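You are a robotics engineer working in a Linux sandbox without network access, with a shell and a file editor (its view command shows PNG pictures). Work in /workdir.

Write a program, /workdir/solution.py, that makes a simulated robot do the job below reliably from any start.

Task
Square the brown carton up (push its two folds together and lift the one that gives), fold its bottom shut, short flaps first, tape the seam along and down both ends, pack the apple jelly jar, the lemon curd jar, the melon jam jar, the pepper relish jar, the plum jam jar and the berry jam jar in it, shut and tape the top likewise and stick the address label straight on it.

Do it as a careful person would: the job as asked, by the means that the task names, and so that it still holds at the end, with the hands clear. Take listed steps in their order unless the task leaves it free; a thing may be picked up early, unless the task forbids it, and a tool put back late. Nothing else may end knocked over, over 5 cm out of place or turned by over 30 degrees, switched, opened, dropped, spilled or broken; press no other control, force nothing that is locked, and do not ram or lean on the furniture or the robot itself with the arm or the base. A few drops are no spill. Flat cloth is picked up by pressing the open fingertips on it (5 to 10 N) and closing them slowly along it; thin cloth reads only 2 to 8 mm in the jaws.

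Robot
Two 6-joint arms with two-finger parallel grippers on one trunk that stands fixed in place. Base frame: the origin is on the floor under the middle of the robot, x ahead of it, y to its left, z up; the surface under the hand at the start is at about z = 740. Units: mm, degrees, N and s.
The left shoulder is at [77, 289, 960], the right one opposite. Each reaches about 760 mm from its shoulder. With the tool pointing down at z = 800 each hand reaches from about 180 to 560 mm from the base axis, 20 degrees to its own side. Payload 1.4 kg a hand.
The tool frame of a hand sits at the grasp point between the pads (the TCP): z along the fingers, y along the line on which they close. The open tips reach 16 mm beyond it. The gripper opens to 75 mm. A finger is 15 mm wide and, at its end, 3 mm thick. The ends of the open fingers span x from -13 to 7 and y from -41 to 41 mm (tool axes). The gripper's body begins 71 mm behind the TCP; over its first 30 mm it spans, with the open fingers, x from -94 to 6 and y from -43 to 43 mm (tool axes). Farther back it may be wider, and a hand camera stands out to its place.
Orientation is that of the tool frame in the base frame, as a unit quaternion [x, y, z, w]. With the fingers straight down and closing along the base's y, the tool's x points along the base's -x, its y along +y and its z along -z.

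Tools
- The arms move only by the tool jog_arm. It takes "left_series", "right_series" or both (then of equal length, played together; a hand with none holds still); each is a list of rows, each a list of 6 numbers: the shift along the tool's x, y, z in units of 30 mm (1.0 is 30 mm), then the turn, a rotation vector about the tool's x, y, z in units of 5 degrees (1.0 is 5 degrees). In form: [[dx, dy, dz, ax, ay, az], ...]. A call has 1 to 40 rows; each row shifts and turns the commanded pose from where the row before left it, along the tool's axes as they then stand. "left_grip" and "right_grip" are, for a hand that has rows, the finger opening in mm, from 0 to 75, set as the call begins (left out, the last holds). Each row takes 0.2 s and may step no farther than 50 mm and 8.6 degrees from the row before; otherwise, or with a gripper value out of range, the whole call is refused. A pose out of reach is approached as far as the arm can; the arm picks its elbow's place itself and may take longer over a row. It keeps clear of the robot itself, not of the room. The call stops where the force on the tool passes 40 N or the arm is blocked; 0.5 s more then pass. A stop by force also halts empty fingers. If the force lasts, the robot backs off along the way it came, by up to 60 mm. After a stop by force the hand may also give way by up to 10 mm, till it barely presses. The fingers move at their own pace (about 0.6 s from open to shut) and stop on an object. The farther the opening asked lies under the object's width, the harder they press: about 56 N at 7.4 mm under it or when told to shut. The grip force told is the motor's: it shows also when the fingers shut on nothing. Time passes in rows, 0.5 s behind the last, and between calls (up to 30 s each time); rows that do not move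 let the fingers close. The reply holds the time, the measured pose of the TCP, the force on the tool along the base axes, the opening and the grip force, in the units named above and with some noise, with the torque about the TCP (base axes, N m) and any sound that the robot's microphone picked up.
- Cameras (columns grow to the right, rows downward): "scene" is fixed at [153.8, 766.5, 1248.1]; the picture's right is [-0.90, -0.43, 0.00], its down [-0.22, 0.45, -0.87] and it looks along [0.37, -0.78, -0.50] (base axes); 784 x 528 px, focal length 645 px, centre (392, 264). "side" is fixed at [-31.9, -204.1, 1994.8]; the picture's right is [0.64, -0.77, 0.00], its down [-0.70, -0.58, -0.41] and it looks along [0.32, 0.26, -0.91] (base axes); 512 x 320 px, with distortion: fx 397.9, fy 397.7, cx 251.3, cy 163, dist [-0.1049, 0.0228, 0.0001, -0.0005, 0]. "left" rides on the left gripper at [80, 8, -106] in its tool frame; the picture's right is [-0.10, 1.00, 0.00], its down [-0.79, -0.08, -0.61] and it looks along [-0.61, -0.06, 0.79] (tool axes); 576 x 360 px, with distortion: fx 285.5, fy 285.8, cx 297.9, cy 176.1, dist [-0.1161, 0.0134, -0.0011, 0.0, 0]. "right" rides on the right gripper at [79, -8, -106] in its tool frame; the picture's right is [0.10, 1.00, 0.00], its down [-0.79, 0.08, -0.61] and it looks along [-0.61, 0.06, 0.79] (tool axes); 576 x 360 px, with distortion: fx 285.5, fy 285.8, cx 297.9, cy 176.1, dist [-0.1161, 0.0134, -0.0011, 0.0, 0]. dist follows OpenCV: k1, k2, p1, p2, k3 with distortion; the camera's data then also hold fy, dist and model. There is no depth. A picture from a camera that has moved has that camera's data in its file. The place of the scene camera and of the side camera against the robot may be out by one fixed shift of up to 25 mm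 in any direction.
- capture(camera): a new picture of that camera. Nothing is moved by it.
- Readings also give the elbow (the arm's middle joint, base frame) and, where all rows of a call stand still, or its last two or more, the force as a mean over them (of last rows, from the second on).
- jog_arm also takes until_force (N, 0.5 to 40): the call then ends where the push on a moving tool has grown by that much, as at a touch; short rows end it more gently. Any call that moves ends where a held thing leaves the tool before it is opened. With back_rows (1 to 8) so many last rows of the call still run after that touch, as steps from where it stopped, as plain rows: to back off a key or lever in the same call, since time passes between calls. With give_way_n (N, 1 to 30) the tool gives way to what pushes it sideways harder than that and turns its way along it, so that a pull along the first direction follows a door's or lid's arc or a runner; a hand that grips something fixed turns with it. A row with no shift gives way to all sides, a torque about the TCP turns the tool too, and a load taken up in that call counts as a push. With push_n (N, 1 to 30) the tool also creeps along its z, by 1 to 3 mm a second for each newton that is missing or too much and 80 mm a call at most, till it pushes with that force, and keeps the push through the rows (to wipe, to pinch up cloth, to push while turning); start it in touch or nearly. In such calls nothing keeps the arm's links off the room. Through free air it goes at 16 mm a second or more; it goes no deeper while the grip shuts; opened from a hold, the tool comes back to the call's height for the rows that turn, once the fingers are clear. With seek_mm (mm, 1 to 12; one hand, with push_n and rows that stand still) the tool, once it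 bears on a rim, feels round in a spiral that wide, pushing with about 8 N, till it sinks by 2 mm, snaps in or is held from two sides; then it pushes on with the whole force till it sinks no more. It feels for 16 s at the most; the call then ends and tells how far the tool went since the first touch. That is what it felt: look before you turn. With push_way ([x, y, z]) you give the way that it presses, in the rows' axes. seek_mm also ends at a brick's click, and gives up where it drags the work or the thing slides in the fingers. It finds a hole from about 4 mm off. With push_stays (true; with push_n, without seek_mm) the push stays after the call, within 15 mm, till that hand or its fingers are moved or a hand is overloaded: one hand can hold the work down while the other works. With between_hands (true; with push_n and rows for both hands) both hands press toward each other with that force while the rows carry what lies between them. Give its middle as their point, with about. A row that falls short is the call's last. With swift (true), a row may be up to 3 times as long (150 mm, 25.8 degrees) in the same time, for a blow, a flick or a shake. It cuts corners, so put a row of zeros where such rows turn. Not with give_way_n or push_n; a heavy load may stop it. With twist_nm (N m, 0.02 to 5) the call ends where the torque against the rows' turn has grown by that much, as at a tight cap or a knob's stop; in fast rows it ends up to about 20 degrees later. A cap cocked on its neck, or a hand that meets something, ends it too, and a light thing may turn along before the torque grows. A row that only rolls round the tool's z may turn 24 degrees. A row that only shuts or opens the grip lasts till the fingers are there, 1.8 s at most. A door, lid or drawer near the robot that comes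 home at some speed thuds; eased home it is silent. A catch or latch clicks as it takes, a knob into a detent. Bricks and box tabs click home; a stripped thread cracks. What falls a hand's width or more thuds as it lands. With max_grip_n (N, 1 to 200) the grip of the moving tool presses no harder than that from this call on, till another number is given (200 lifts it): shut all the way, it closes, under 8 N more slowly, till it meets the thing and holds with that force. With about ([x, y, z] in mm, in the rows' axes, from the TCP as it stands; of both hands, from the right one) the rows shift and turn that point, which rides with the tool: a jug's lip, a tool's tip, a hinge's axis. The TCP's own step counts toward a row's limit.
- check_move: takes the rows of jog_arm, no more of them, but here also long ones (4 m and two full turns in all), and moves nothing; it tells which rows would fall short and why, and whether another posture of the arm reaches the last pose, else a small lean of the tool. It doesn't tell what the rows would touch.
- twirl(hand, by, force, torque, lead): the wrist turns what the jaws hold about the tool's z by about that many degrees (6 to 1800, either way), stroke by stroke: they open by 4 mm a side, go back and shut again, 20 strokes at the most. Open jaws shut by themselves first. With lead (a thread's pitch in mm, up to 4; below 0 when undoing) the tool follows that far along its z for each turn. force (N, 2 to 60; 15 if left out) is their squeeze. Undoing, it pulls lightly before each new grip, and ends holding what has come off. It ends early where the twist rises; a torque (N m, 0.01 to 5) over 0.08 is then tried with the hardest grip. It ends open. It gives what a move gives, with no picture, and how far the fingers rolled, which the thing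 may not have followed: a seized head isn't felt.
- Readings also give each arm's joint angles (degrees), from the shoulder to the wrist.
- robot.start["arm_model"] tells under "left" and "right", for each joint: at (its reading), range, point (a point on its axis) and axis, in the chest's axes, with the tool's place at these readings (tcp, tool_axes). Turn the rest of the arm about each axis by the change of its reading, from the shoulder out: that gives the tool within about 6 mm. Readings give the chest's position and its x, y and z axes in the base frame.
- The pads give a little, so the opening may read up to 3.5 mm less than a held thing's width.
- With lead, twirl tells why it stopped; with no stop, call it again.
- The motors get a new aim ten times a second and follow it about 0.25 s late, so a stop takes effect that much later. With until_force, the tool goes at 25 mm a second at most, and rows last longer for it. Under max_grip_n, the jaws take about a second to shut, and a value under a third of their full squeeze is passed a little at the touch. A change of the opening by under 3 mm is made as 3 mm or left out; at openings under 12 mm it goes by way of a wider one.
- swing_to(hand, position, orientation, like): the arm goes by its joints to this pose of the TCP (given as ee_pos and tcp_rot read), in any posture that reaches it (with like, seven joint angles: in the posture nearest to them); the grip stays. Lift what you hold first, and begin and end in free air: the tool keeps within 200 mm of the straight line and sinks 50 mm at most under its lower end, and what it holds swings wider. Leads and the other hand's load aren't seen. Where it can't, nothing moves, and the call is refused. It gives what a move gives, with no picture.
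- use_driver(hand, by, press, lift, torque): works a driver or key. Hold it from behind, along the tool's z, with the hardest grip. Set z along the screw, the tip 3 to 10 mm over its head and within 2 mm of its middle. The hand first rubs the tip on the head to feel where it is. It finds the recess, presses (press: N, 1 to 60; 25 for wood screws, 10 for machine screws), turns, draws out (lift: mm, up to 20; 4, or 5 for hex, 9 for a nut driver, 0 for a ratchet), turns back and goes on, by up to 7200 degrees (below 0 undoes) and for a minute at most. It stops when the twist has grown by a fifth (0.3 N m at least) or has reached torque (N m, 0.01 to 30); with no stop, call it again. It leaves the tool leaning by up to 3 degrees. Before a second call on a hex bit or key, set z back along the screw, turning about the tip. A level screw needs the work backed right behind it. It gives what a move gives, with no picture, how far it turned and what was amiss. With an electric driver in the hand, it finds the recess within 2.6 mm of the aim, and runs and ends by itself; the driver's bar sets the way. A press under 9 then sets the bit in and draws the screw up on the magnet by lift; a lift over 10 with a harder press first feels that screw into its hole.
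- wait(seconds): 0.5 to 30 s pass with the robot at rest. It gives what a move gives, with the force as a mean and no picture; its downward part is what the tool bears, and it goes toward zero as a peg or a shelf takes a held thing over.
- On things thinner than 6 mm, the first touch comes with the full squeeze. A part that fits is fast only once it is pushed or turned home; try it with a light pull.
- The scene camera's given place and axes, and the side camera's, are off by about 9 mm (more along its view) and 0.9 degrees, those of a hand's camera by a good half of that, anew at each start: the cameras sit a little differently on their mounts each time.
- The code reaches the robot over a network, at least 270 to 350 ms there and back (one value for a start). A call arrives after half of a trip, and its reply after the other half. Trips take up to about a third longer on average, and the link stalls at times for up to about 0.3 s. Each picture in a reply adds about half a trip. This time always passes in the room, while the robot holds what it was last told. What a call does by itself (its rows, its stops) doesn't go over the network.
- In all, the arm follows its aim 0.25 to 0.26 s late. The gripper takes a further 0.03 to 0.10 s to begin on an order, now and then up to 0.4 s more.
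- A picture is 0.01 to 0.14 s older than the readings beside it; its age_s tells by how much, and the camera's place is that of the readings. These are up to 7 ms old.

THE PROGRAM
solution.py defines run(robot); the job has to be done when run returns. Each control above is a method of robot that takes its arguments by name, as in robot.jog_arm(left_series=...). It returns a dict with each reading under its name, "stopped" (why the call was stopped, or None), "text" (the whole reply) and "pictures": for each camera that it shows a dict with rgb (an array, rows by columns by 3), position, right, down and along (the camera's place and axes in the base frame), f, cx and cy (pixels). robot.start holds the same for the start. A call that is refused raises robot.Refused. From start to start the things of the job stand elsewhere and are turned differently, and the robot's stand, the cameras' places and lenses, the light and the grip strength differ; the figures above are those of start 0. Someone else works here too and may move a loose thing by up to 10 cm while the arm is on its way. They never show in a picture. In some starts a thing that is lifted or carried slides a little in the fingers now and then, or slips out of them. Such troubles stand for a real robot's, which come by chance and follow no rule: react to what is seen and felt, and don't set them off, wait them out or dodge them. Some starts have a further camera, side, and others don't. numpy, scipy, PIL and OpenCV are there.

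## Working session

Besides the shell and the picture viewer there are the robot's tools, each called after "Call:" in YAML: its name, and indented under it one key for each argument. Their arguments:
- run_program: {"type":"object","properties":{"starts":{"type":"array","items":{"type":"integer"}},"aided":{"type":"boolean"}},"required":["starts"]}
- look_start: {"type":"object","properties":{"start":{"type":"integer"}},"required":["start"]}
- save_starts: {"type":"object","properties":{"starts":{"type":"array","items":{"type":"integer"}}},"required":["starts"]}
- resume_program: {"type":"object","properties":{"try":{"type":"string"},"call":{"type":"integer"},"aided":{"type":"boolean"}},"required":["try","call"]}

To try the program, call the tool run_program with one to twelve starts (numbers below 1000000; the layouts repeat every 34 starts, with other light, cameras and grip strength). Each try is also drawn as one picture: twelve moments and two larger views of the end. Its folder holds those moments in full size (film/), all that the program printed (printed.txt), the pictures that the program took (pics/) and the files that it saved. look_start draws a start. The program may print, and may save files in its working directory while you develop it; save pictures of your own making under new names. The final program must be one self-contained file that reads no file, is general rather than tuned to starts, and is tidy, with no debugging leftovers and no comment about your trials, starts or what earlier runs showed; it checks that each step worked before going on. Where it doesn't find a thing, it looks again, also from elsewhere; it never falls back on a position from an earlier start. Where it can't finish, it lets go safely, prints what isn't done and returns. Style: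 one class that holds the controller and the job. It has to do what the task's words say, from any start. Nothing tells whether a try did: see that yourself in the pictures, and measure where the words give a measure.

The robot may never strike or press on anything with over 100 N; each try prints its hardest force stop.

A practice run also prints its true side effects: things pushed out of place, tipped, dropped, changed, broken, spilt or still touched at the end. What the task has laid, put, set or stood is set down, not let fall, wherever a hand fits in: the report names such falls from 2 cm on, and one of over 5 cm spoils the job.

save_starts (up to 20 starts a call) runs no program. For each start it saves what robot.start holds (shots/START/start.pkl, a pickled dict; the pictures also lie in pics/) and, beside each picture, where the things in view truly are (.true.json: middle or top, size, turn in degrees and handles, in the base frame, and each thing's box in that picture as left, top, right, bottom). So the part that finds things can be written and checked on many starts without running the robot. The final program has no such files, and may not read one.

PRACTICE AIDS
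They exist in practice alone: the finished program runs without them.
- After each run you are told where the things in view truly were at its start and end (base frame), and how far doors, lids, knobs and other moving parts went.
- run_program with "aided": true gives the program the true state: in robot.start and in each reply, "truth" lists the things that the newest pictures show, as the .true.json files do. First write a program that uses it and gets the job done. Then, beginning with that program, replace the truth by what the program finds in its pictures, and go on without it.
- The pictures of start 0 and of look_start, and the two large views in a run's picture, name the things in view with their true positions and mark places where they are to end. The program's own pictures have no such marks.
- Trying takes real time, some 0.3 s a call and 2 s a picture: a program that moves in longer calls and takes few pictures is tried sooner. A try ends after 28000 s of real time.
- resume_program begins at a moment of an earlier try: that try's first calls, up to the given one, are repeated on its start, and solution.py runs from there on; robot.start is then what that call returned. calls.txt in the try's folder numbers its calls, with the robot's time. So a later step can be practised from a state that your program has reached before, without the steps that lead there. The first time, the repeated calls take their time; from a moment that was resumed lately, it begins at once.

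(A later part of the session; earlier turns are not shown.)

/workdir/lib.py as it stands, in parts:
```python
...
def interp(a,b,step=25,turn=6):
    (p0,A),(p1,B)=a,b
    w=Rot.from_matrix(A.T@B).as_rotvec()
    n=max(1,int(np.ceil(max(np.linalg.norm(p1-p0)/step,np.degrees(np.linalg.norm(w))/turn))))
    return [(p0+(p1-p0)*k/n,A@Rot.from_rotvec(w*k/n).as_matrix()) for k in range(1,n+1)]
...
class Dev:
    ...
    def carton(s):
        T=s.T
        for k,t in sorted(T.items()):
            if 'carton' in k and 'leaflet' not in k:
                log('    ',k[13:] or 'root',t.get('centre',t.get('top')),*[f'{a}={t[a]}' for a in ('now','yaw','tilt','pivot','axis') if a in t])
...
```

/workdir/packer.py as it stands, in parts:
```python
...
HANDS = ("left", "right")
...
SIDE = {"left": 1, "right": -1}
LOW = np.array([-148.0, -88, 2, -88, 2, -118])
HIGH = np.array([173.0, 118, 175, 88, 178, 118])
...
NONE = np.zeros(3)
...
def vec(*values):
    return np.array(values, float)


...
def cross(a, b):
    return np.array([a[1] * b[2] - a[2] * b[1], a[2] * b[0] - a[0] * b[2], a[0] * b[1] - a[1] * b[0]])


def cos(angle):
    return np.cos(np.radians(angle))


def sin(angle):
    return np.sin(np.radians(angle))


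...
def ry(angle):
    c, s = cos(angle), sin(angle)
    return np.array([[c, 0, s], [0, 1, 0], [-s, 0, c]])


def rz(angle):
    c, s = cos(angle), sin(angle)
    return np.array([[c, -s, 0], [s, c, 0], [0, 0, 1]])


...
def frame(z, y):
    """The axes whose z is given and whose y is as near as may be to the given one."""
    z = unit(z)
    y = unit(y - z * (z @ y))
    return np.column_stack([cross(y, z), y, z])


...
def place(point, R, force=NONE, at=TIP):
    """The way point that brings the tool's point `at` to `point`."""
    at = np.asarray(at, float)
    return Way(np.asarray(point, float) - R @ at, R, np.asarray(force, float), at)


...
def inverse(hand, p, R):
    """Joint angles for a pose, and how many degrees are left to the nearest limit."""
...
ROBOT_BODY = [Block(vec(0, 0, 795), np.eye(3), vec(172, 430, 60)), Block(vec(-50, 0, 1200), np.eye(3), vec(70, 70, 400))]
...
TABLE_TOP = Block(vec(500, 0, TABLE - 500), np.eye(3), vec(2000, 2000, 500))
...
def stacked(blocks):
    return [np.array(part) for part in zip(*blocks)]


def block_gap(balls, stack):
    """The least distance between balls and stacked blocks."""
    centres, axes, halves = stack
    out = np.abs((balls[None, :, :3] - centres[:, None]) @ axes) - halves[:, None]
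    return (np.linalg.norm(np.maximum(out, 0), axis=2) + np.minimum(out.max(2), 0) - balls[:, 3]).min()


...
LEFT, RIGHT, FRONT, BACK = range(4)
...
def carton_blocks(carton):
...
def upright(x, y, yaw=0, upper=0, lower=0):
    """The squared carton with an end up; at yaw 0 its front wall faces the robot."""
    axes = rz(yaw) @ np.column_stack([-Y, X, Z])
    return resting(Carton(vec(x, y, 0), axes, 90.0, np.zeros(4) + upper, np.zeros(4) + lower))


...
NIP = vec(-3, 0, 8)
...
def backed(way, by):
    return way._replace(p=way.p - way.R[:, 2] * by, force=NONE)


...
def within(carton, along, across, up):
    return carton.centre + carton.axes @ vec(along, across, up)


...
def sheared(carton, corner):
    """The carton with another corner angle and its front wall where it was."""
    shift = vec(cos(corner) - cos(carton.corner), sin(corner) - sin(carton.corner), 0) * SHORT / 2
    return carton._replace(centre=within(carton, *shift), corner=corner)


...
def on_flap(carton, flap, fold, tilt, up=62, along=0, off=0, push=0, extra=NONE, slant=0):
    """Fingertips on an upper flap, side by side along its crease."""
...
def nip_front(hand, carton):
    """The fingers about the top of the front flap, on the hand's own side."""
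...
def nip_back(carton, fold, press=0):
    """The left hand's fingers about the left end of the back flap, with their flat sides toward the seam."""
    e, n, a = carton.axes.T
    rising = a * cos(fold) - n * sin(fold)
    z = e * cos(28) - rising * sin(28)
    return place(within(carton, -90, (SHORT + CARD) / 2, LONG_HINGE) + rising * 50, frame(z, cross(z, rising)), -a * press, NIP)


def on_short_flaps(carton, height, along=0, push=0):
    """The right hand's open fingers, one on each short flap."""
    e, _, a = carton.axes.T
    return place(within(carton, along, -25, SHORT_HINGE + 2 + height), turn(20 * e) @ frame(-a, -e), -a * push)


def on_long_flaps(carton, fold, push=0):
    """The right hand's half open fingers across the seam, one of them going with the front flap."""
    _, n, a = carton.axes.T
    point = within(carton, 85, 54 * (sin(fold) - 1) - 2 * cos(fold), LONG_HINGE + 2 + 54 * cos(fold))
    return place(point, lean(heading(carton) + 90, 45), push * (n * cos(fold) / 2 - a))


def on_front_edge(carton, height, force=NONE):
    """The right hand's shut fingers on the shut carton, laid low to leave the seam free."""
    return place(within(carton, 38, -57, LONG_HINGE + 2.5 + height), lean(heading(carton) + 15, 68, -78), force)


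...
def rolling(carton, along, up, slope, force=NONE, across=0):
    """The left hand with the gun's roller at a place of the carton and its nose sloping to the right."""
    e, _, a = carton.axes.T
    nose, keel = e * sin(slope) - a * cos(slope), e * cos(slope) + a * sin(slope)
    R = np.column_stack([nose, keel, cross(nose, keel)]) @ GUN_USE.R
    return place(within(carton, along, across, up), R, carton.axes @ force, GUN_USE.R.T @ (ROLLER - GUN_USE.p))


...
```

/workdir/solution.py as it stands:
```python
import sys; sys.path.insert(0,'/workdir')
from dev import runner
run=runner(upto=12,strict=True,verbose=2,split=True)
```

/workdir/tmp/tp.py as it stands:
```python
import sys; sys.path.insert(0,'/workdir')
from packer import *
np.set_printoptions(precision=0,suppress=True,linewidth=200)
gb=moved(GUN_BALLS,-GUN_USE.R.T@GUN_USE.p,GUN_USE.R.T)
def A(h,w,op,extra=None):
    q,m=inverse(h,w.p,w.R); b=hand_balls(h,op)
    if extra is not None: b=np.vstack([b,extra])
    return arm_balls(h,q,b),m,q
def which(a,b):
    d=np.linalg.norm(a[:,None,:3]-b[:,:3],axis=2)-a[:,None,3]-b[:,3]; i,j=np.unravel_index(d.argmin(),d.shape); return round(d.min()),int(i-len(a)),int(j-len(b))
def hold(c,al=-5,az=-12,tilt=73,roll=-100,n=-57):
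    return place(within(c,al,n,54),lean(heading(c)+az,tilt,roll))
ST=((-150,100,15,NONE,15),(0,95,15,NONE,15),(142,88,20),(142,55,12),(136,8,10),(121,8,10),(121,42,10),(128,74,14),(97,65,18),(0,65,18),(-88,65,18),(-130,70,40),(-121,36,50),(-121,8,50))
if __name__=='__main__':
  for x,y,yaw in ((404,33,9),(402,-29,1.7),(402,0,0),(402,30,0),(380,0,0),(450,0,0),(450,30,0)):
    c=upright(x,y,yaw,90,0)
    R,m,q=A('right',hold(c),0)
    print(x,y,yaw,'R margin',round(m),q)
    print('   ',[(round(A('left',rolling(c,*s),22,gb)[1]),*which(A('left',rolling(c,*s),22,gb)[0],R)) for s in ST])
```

View /workdir/runs/107_start0/film.png

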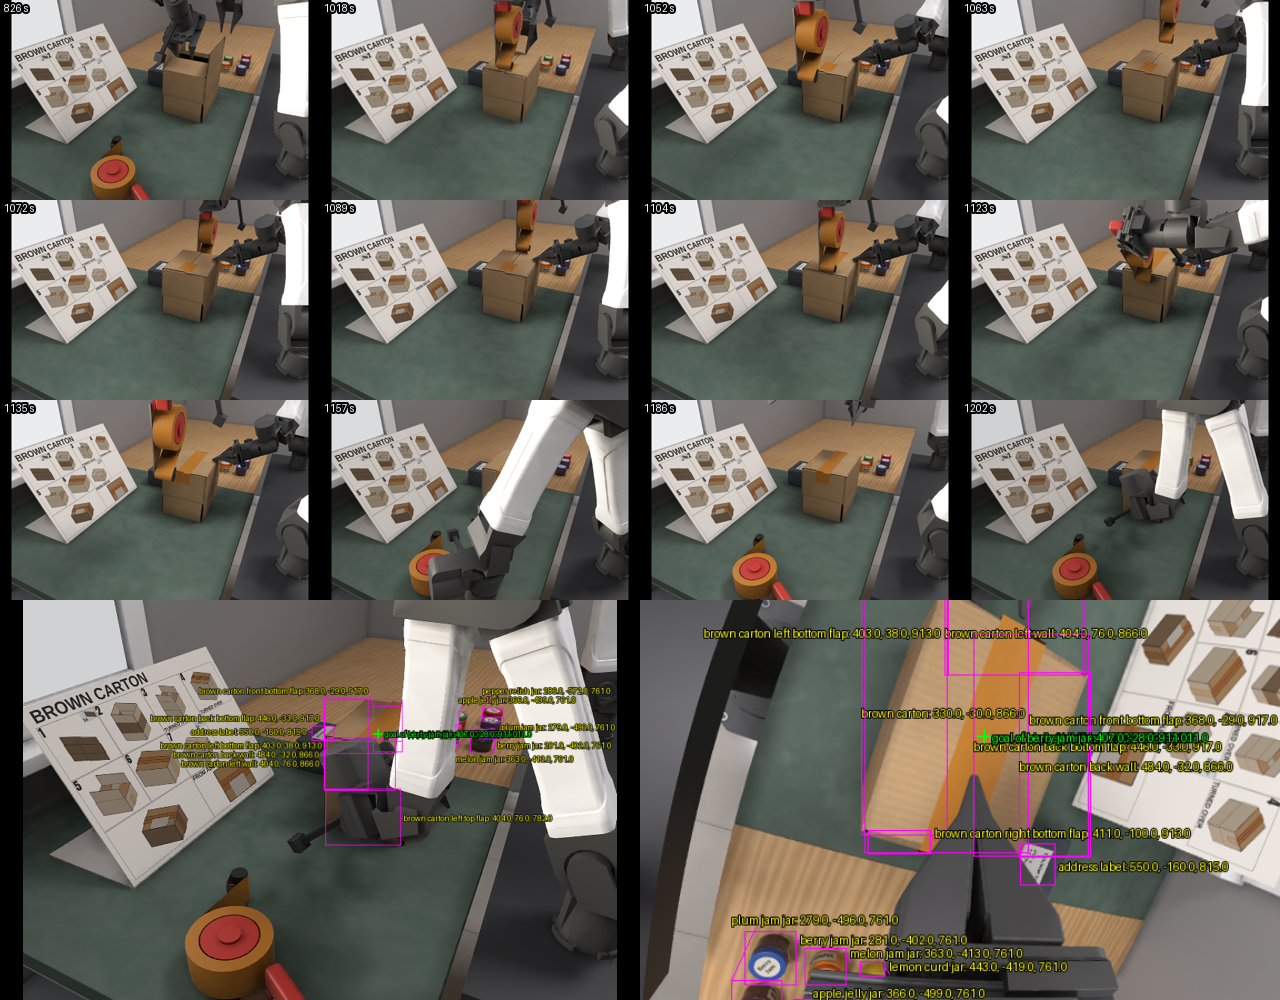

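```bash
cd /workdir/tmp; cat > cl.py <<'E'
from tp import *
def cl(hand,pivot,az,roll,off=0,al=12,yawoff=0):
    inward,under=rz(az)@-Y*SIDE[hand],rz(az)@ry(-roll)@-Z
    z,x=inward*cos(al)+under*sin(al),under*cos(al)-inward*sin(al)
    return place(pivot-inward*(109+off),frame(z,cross(z,x)),NONE,(-8,0,16))
for z in (866,815):
  print('z',z)
  for x in (340,370,400,430,460,490):
    for y in (-40,-20,0):
      print(x,y,[ (lambda q,m:(round(m),int(np.argmin(np.minimum(q-LOW,HIGH-q)))+1))(*inverse('right',*cl('right',vec(x,y,z),0,r,off)[:2])) for r,off in ((75,25),(62,25),(46,25),(46,0),(20,0),(0,0),(-28,0),(-44,0),(-28,25),(-44,25))])
print(inverse('right',*cl('right',vec(390,-29,866),0,54,25)[:2]))
E
python cl.py; grep -n "flip\|beta" ../runs/069_start0/solution.py ../runs/070_start0/solution.py | cut -c1-260
```

```text
z 866
340 -40 [(-56, 6), (-46, 6), (-35, 6), (6, 6), (6, 6), (9, 6), (12, 5), (3, 4), (3, 6), (-5, 4)]
340 -20 [(4, 5), (1, 6), (-2, 6), (10, 5), (10, 5), (10, 5), (10, 5), (10, 5), (12, 6), (1, 4)]
340 0 [(-14, 4), (9, 5), (9, 5), (14, 3), (12, 5), (11, 5), (9, 5), (8, 5), (10, 5), (10, 4)]
370 -40 [(-29, 6), (-32, 6), (-27, 6), (7, 5), (8, 6), (11, 5), (12, 5), (-1, 4), (2, 4), (-9, 4)]
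370 -20 [(4, 5), (5, 5), (2, 6), (10, 5), (10, 5), (10, 5), (10, 5), (8, 4), (10, 4), (-3, 4)]
370 0 [(-5, 4), (9, 5), (9, 5), (14, 5), (12, 5), (11, 5), (9, 5), (8, 5), (10, 5), (5, 4)]
400 -40 [(-12, 6), (-21, 6), (-20, 6), (8, 5), (9, 5), (10, 5), (8, 4), (-7, 4), (-2, 4), (-14, 4)]
400 -20 [(5, 5), (6, 5), (6, 6), (10, 5), (10, 5), (10, 5), (10, 5), (2, 4), (6, 4), (-8, 4)]
400 0 [(1, 4), (9, 5), (9, 5), (13, 5), (12, 5), (10, 5), (9, 5), (8, 5), (10, 5), (0, 4)]
430 -40 [(-2, 6), (-12, 6), (-14, 6), (8, 5), (9, 5), (10, 5), (4, 4), (-13, 4), (-7, 4), (-21, 4)]
430 -20 [(6, 5), (6, 5), (7, 5), (10, 5), (10, 5), (10, 5), (10, 5), (-4, 4), (1, 4), (-15, 4)]
430 0 [(8, 4), (9, 5), (9, 5), (13, 5), (12, 5), (10, 5), (9, 5), (8, 4), (10, 5), (-7, 4)]
460 -40 [(3, 5), (-6, 6), (-9, 6), (8, 5), (9, 5), (10, 5), (-2, 4), (-21, 4), (-13, 4), (-30, 4)]
460 -20 [(6, 5), (6, 5), (7, 5), (10, 5), (10, 5), (10, 5), (9, 4), (-12, 4), (-5, 4), (-23, 4)]
460 0 [(9, 5), (9, 5), (9, 5), (13, 5), (11, 5), (10, 5), (9, 5), (0, 4), (6, 4), (-15, 4)]
490 -40 [(3, 5), (-1, 6), (-6, 6), (8, 5), (9, 5), (10, 5), (-10, 4), (-40, 4), (-22, 4), (-46, 4)]
490 -20 [(6, 5), (7, 5), (8, 5), (10, 5), (10, 5), (10, 5), (2, 4), (-26, 4), (-13, 4), (-41, 4)]
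490 0 [(9, 5), (9, 5), (9, 5), (12, 5), (11, 5), (10, 5), (9, 5), (-12, 4), (-2, 4), (-30, 4)]
z 815
340 -40 [(-56, 6), (-46, 6), (-35, 6), (6, 6), (6, 6), (9, 6), (12, 5), (10, 4), (3, 6), (2, 4)]
340 -20 [(-4, 4), (1, 6), (-2, 6), (10, 5), (10, 5), (10, 5), (10, 5), (10, 5), (12, 6), (8, 4)]
340 0 [(-27, 4), (-1, 4), (9, 5), (8, 4), (12, 5), (11, 5), (9, 5), (8, 5), (10, 5), (11, 5)]
370 -40 [(-29, 6), (-32, 6), (-27, 6), (7, 5), (8, 6), (11, 5), (12, 5), (5, 4), (5, 6), (-3, 4)]
370 -20 [(-1, 4), (5, 5), (2, 6), (10, 5), (10, 5), (10, 5), (10, 5), (10, 5), (12, 5), (3, 4)]
370 0 [(-17, 4), (7, 4), (9, 5), (14, 5), (12, 5), (11, 5), (9, 5), (8, 5), (10, 5), (11, 5)]
400 -40 [(-12, 6), (-21, 6), (-20, 6), (8, 5), (9, 5), (10, 5), (12, 5), (0, 4), (5, 4), (-8, 4)]
400 -20 [(4, 4), (6, 5), (6, 6), (10, 5), (10, 5), (10, 5), (10, 5), (9, 4), (12, 5), (-2, 4)]
400 0 [(-9, 4), (9, 5), (9, 5), (13, 5), (12, 5), (10, 5), (9, 5), (8, 5), (10, 5), (6, 4)]
430 -40 [(-2, 6), (-12, 6), (-14, 6), (8, 5), (9, 5), (10, 5), (11, 4), (-7, 4), (-1, 4), (-15, 4)]
430 -20 [(6, 5), (6, 5), (7, 5), (10, 5), (10, 5), (10, 5), (10, 5), (2, 4), (8, 4), (-9, 4)]
430 0 [(-2, 4), (9, 5), (9, 5), (13, 5), (12, 5), (10, 5), (9, 5), (8, 5), (10, 5), (-1, 4)]
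460 -40 [(3, 5), (-6, 6), (-9, 6), (8, 5), (9, 5), (10, 5), (4, 4), (-16, 4), (-7, 4), (-25, 4)]
460 -20 [(6, 5), (6, 5), (7, 5), (10, 5), (10, 5), (10, 5), (10, 5), (-7, 4), (2, 4), (-18, 4)]
460 0 [(5, 4), (9, 5), (9, 5), (13, 5), (11, 5), (10, 5), (9, 5), (6, 4), (10, 5), (-9, 4)]
490 -40 [(3, 5), (-1, 6), (-6, 6), (8, 5), (9, 5), (10, 5), (-4, 4), (-34, 4), (-17, 4), (-40, 4)]
490 -20 [(6, 5), (7, 5), (8, 5), (10, 5), (10, 5), (10, 5), (8, 4), (-22, 4), (-7, 4), (-36, 4)]
490 0 [(9, 5), (9, 5), (9, 5), (12, 5), (11, 5), (10, 5), (9, 5), (-7, 4), (5, 4), (-27, 4)]
(array([  -7.,   24.,  141.,   -6.,    7., -124.]), np.float64(-5.947200879672565))
../runs/069_start0/solution.py:5:    d=Dev(robot,'065_start0/flip0')
../runs/069_start0/solution.py:21:        d.move(seq(at(1,-2,0,4),at(1,0,0,20),at(1,30,0,40)),step=8); d.see('free'); d.mark(f'flip{k+1}')
../runs/070_start0/solution.py:5:    d=Dev(robot,'069_start0/flip1')
../runs/070_start0/solution.py:22:        d.move({h:[place([380,50+SIDE[h]*260,960],tl(h,10))] for h in HANDS}); d.see('up',('scene','side')); d.mark(f'flip{k+1}')
```

```bash
cd /workdir/tmp; cat > cl2.py <<'E'
from tp import *
def cl(hand,pivot,az,roll,off=0,al=12):
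    inward,under=rz(az)@-Y*SIDE[hand],rz(az)@ry(-roll)@-Z
    z,x=inward*cos(al)+under*sin(al),under*cos(al)-inward*sin(al)
    return place(pivot-inward*(109+off),frame(z,cross(z,x)),NONE,(-8,0,16))
def M(x,y,z,az,r,off,al): return min(inverse(h,*cl(h,vec(x,y,z),az,r,off,al)[:2])[1] for h in HANDS)
for z in (866,815):
  for x in (370,400,440):
    print(z,x)
    for r in (70,55,40,20,0,-20,-35,-50):
      print('  roll',r,[round(min(M(x,y,z,az,r,off,al) for y,az,off in product((-25,0),(-3,3) if r>30 else (0,),(0,14) if r>30 or r<-10 else (0,)))) for al in (0,4,8,12,16,20)])
E
python cl2.py
```

```text
866 370
  roll 70 [-24, -47, -61, -17, -17, -17]
  roll 55 [-21, -47, -48, -9, 5, 8]
  roll 40 [-22, -59, -37, -10, 6, 15]
  roll 20 [-42, -10, 6, 10, 14, 19]
  roll 0 [-62, -4, 6, 10, 14, 18]
  roll -20 [-42, -11, 6, 9, 13, 17]
  roll -35 [-27, -7, 2, 7, 9, 10]
  roll -50 [-28, -14, -8, -6, -5, -6]
866 400
  roll 70 [-23, -44, -52, -8, -8, -8]
  roll 55 [-25, -50, -42, -6, 9, 14]
  roll 40 [-27, -57, -34, -7, 7, 15]
  roll 20 [-42, -7, 6, 10, 14, 18]
  roll 0 [-62, -1, 6, 10, 14, 18]
  roll -20 [-42, -9, 6, 9, 13, 17]
  roll -35 [-33, -11, -2, 2, 4, 5]
  roll -50 [-34, -19, -14, -12, -11, -12]
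866 440
  roll 70 [-32, -40, -40, 1, 1, 1]
  roll 55 [-34, -54, -36, -2, 10, 14]
  roll 40 [-36, -54, -29, -4, 9, 15]
  roll 20 [-42, -3, 6, 10, 14, 18]
  roll 0 [-62, 1, 6, 10, 14, 18]
  roll -20 [-42, -9, 5, 9, 13, 16]
  roll -35 [-43, -19, -9, -5, -4, -4]
  roll -50 [-44, -28, -23, -21, -22, -23]
815 370
  roll 70 [-33, -47, -61, -28, -29, -31]
  roll 55 [-31, -47, -48, -13, -11, -10]
  roll 40 [-28, -59, -37, -10, 6, 13]
  roll 20 [-42, -10, 6, 10, 14, 19]
  roll 0 [-62, -4, 6, 10, 14, 18]
  roll -20 [-42, -11, 6, 9, 13, 17]
  roll -35 [-27, -2, 5, 8, 11, 15]
  roll -50 [-23, -8, -2, 0, 1, 1]
815 400
  roll 70 [-25, -44, -52, -19, -20, -21]
  roll 55 [-23, -50, -42, -6, -2, -1]
  roll 40 [-22, -57, -34, -7, 7, 15]
  roll 20 [-42, -7, 6, 10, 14, 18]
  roll 0 [-62, -1, 6, 10, 14, 18]
  roll -20 [-42, -9, 6, 9, 13, 17]
  roll -35 [-29, -5, 5, 8, 11, 12]
  roll -50 [-30, -14, -8, -6, -5, -6]
815 440
  roll 70 [-28, -40, -40, -9, -9, -10]
  roll 55 [-29, -54, -36, -2, 8, 9]
  roll 40 [-31, -54, -29, -4, 9, 15]
  roll 20 [-42, -3, 6, 10, 14, 18]
  roll 0 [-62, 1, 6, 10, 14, 18]
  roll -20 [-42, -7, 6, 9, 13, 17]
  roll -35 [-39, -13, -3, 1, 3, 3]
  roll -50 [-41, -23, -18, -16, -16, -18]
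```

```bash
cd /workdir/tmp; cat > ws.py <<'E'
from tp import *
body=stacked(ROBOT_BODY)
def M(h,ws):
    r=[A(h,w,40) for w in ws]; return f"{min(a[1] for a in r):4.0f}/{min(block_gap(a[0][:-3],body) for a in r):3.0f}"
def pushing(c,flap,fold,off=0): return on_flap(c,flap,fold,np.interp(fold,(0,90),(45,24)),62,np.interp(fold,(35,70),(-6,0)),off)
print('                 nipL     nipR     pushR    pushL    holdL    shorts   nipback  front    straddle edge     roll')
for low in (0,90):
  for x in (380,410,450):
    for y in (-30,-15,0,15):
        cs=[upright(x,y,yaw,0,low) for yaw in (-3,3)]; ss=[sheared(c,k) for c in cs for k in ((50,90) if not low else (90,))]
        print(f'{low:3} {x} {y:4}  ',M('left',[backed(nip_front('left',c),b) for c in ss for b in (0,45)]),M('right',[backed(nip_front('right',c),b) for c in cs for b in (0,45)]),
          M('right',[pushing(c,RIGHT,0,30) for c in ss]+[pushing(c,RIGHT,f) for c in cs for f in (45,90,124)]),M('left',[pushing(c,LEFT,f,o) for c in cs for f,o in ((0,30),(45,0),(90,0),(124,0))]),
          M('left',[on_flap(c,LEFT,f,64,30,15,o,slant=20) for c in cs for f,o in((45,25),(90,0))]),M('right',[on_short_flaps(c,*s) for c in cs for s in((105,15),(3,0))]),
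          M('left',[backed(nip_back(c,f),b) for c in cs for f in (6,40,75) for b in (0,45)]),M('right',[on_flap(c,FRONT,f,np.interp(f,(0,90),(35,22)),62,-30,o) for c in cs for f,o in((0,22),(48,0),(92,0))]),
          M('right',[on_long_flaps(c,f) for c in cs for f in (45,90)]),M('right',[on_front_edge(c,0) for c in cs]),M('left',[rolling(c,*s) for c in cs for s in((140,84,20),(136,0,15),(-121,-8,50))]))
E
python ws.py
```

```text
                 nipL     nipR     pushR    pushL    holdL    shorts   nipback  front    straddle edge     roll
  0 380  -30     24/125   18/125   16/ 94   27/110   33/115    9/114    3/ 89   26/ 88   31/121   20/ 64   13/ 45
  0 380  -15     23/126   20/125   19/ 94   24/111   32/112    8/112    7/ 90   24/ 86   34/121   23/ 64   13/ 45
  0 380    0     22/126   22/126   22/ 94   22/113   31/111    6/110   12/ 91   23/ 81   36/121   26/ 64   13/ 45
  0 380   15     20/125   23/126   24/ 94   19/114   31/111    3/108   15/ 93   21/ 77   38/120   29/ 62   14/ 46
  0 410  -30     22/122   17/126   14/112   24/107   39/124    8/110    5/110   25/103   28/118   22/ 74   15/ 61
  0 410  -15     21/123   18/125   17/111   21/109   37/124    5/108    8/110   22/ 98   31/118   25/ 86   17/ 61
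  0 410    0     20/124   20/125   19/110   19/110   35/125    3/106   12/111   20/ 94   33/118   28/ 85   17/ 61
  0 410   15     18/125   21/124   21/109   17/111   33/125   -0/104   16/113   17/ 90   35/117   31/ 82   17/ 62
  0 450  -30     18/116   14/121   10/109   16/105   38/120    2/105    6/115   19/104   24/116   26/ 88   10/ 90
  0 450  -15     17/117   15/121   12/108   16/106   36/120   -1/104    9/115   16/103   26/115   29/ 99   14/ 90
  0 450    0     16/119   16/120   14/107   14/107   35/121  -10/102   13/116   13/102   28/115   32/106   17/ 90
  0 450   15     15/120   17/119   16/106   12/108   33/121  -13/102   14/116    9/101   29/114   35/100   20/ 91
 90 380  -30     41/108   35/108   30/112   35/107   27/ 96   27/ 83   -7/ 43   34/ 86   44/118   16/ 22    0/ -7
 90 380  -15     40/108   37/108   34/110   36/108   26/ 94   26/ 83   -6/ 44   32/ 84   45/118   19/ 22    0/ -7
 90 380    0     38/108   38/108   37/109   37/109   25/ 91   24/ 83   -5/ 45   30/ 80   45/117   22/ 22    0/ -7
 90 380   15     37/108   40/108   36/108   34/110   24/ 90   23/ 83   -3/ 46   28/ 77   45/117   26/ 22    1/ -6
 90 410  -30     39/121   33/124   30/110   30/105   33/117   26/102   -0/ 72   31/ 87   41/116   18/ 34    6/ 22
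 90 410  -15     38/122   35/124   32/108   32/106   32/117   24/102    1/ 72   29/ 87   41/116   21/ 34    6/ 22
 90 410    0     36/123   36/123   33/107   33/107   32/118   23/102    2/ 73   27/ 87   41/115   25/ 34    6/ 22
 90 410   15     35/124   38/122   32/106   32/108   31/118   21/102    4/ 74   24/ 87   41/114   28/ 34    7/ 23
 90 450  -30     35/116   31/120   25/108   23/104   38/115   23/105    6/110   26/ 91   35/115   23/ 52   15/ 61
 90 450  -15     34/117   32/119   28/107   25/105   36/115   20/104    9/111   23/ 91   35/114   26/ 52   15/ 61
 90 450    0     33/118   33/118   26/106   26/106   35/116   18/103   10/111   21/ 91   35/113   29/ 52   15/ 61
 90 450   15     32/119   34/117   25/105   28/107   33/117   15/103   12/112   18/ 91   34/112   32/ 52   15/ 62
```

```bash
cd /workdir/tmp; cat > ws2.py <<'E'
from tp import *
def nb(carton,fold,dl):
    e,n,a=carton.axes.T; rising=a*cos(fold)-n*sin(fold); z=e*cos(dl)-rising*sin(dl)
    return place(within(carton,-90,77,51.5)+rising*50,frame(z,cross(z,rising)),at=NIP)
for low,x in ((90,380),(90,410),(90,440),(0,380),(0,410)):
  for yaw in (-3,3):
    c=upright(x,-10,yaw,0,low)
    for dl in (28,20):
      print(low,x,yaw,dl,*[(lambda q,m:f'{q}{m:.0f}')(*inverse('left',*backed(nb(c,f,dl),b)[:2])) for f,b in((6,45),(40,0),(75,0),(75,45))])
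for x in (380,410):
  c=upright(x,-10,0,90,90)
  for sl in (50,40,30): print(x,sl,*[(lambda b,m,q:f'{q}{m:.0f}/{block_gap(b[:-3],stacked(ROBOT_BODY+[TABLE_TOP])):.0f}/{block_gap(b[-25:-14],stacked(carton_blocks(c))):.0f}')(*A('left',rolling(c,*s,sl),22,gb)) for s in((-121,36),(-121,-5),(-150,-5))])
E
python ws2.py
```

```text
90 380 -3 28 [ 2. 38. 98. 41. 28. 87.]26 [  8.  33. 128. -27.  31.  97.]21 [  8.  48. 138. -83.  33.  93.]5 [  1.  45. 144. -83.  26.  89.]5
90 380 -3 20 [ 1. 43. 96. 41. 20. 83.]18 [  7.  39. 124. -30.  23.  98.]20 [  7.  51. 132. -80.  24.  93.]8 [ -0.  48. 136. -76.  17.  87.]12
90 380 3 28 [  1.  30. 111.  26.  29.  98.]20 [  8.  30. 137. -39.  36. 105.]13 [  9.  48. 144. -92.  40.  95.]-4 [  2.  46. 151. -94.  33.  92.]-6
90 380 3 20 [ -0.  35. 112.  20.  20.  97.]18 [  7.  36. 133. -45.  27. 107.]11 [  8.  51. 139. -89.  30.  95.]-1 [  0.  48. 144. -89.  23.  92.]-1
90 410 -3 28 [ 1. 44. 87. 46. 28. 87.]26 [  7.  37. 120. -22.  31.  96.]22 [  8.  49. 131. -77.  32.  92.]11 [  1.  46. 137. -77.  26.  89.]11
90 410 -3 20 [ 1. 49. 86. 46. 20. 83.]18 [  6.  42. 116. -25.  22.  97.]20 [  7.  52. 124. -74.  23.  92.]14 [ -0.  49. 129. -70.  17.  87.]15
90 410 3 28 [  1.  36. 102.  30.  29.  97.]21 [  8.  34. 129. -34.  36. 104.]14 [  9.  49. 137. -85.  39.  95.]3 [  2.  46. 144. -87.  33.  92.]1
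90 410 3 20 [ -0.  40. 103.  24.  20.  97.]18 [  6.  40. 126. -40.  27. 106.]12 [  7.  52. 131. -83.  30.  95.]5 [  0.  49. 137. -82.  23.  92.]6
90 440 -3 28 [ 1. 50. 75. 51. 28. 87.]26 [  7.  41. 111. -17.  30.  96.]22 [  7.  51. 123. -71.  32.  92.]17 [  1.  48. 129. -71.  26.  89.]17
90 440 -3 20 [ 0. 55. 74. 52. 20. 83.]18 [  6.  46. 107. -19.  22.  96.]20 [  6.  55. 116. -68.  23.  92.]20 [ -0.  52. 121. -65.  17.  87.]15
90 440 3 28 [ 1. 41. 92. 34. 29. 97.]21 [  7.  37. 121. -30.  35. 103.]15 [  8.  50. 130. -79.  39.  94.]9 [  2.  47. 137. -81.  33.  92.]7
90 440 3 20 [-0. 45. 93. 29. 20. 97.]18 [  6.  43. 117. -34.  27. 105.]13 [  6.  53. 124. -77.  29.  95.]11 [  0.  50. 129. -76.  23.  92.]12
0 380 -3 28 [ 2. 31. 91. 55. 28. 87.]26 [  8.  20. 125. -11.  31.  97.]21 [  8.  29. 141. -67.  33.  93.]21 [  1.  24. 146. -64.  26.  89.]24
0 380 -3 20 [ 1. 35. 91. 54. 20. 83.]18 [  7.  25. 123. -15.  23.  98.]20 [  7.  33. 135. -66.  24.  93.]22 [ -0.  29. 139. -61.  17.  87.]15
0 380 3 28 [  1.  22. 104.  41.  29.  98.]20 [  8.  15. 134. -21.  36. 105.]13 [  9.  27. 148. -74.  40.  95.]14 [  2.  22. 154. -73.  33.  92.]15
0 380 3 20 [ -0.  26. 107.  35.  20.  97.]18 [  7.  21. 132. -29.  27. 107.]11 [  8.  31. 142. -73.  30.  95.]15 [  0.  27. 147. -71.  23.  92.]17
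0 410 -3 28 [ 1. 38. 80. 59. 28. 87.]26 [  7.  25. 117.  -8.  31.  96.]22 [  8.  32. 133. -63.  32.  92.]25 [  1.  28. 139. -61.  26.  89.]24
0 410 -3 20 [ 1. 42. 80. 59. 20. 83.]18 [  6.  30. 114. -11.  22.  97.]20 [  7.  37. 127. -61.  23.  92.]21 [ -0.  33. 131. -56.  17.  87.]15
0 410 3 28 [ 1. 28. 95. 44. 29. 97.]21 [  8.  20. 126. -18.  36. 104.]14 [  9.  30. 140. -69.  39.  95.]19 [  2.  25. 147. -69.  33.  92.]19
0 410 3 20 [-0. 31. 98. 38. 20. 97.]18 [  6.  26. 124. -25.  27. 106.]12 [  7.  34. 135. -69.  30.  95.]19 [  0.  30. 140. -67.  23.  92.]21
380 50 [ -4. -28. 165. -37.  74.  48.]10/31/-3 [ -4. -15. 171. -57.  74.  48.]4/10/-4 [-13. -13. 170. -56.  65.  47.]5/12/25
380 40 [  9. -34. 159. -23.  89.  41.]16/58/-3 [  9. -26. 166. -39.  89.  41.]9/27/-12 [ -1. -27. 166. -38.  80.  39.]9/26/17
380 30 [ 22. -33. 152. -16. 104.  34.]23/75/-3 [ 22. -27. 159. -29. 104.  34.]16/34/-20 [ 14. -30. 161. -27.  96.  32.]14/34/9
410 50 [ -4. -18. 160. -42.  75.  48.]15/54/-3 [ -4.  -6. 165. -59.  75.  48.]10/34/-4 [-11.  -5. 164. -59.  67.  47.]11/34/25
410 40 [  7. -24. 154. -28.  88.  41.]21/75/-3 [  7. -16. 161. -43.  88.  41.]14/34/-12 [ -1. -16. 161. -43.  80.  39.]14/34/17
410 30 [ 19. -24. 148. -20. 101.  33.]27/75/-3 [ 19. -19. 155. -33. 101.  33.]20/34/-20 [ 12. -21. 156. -32.  94.  32.]19/34/9
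```

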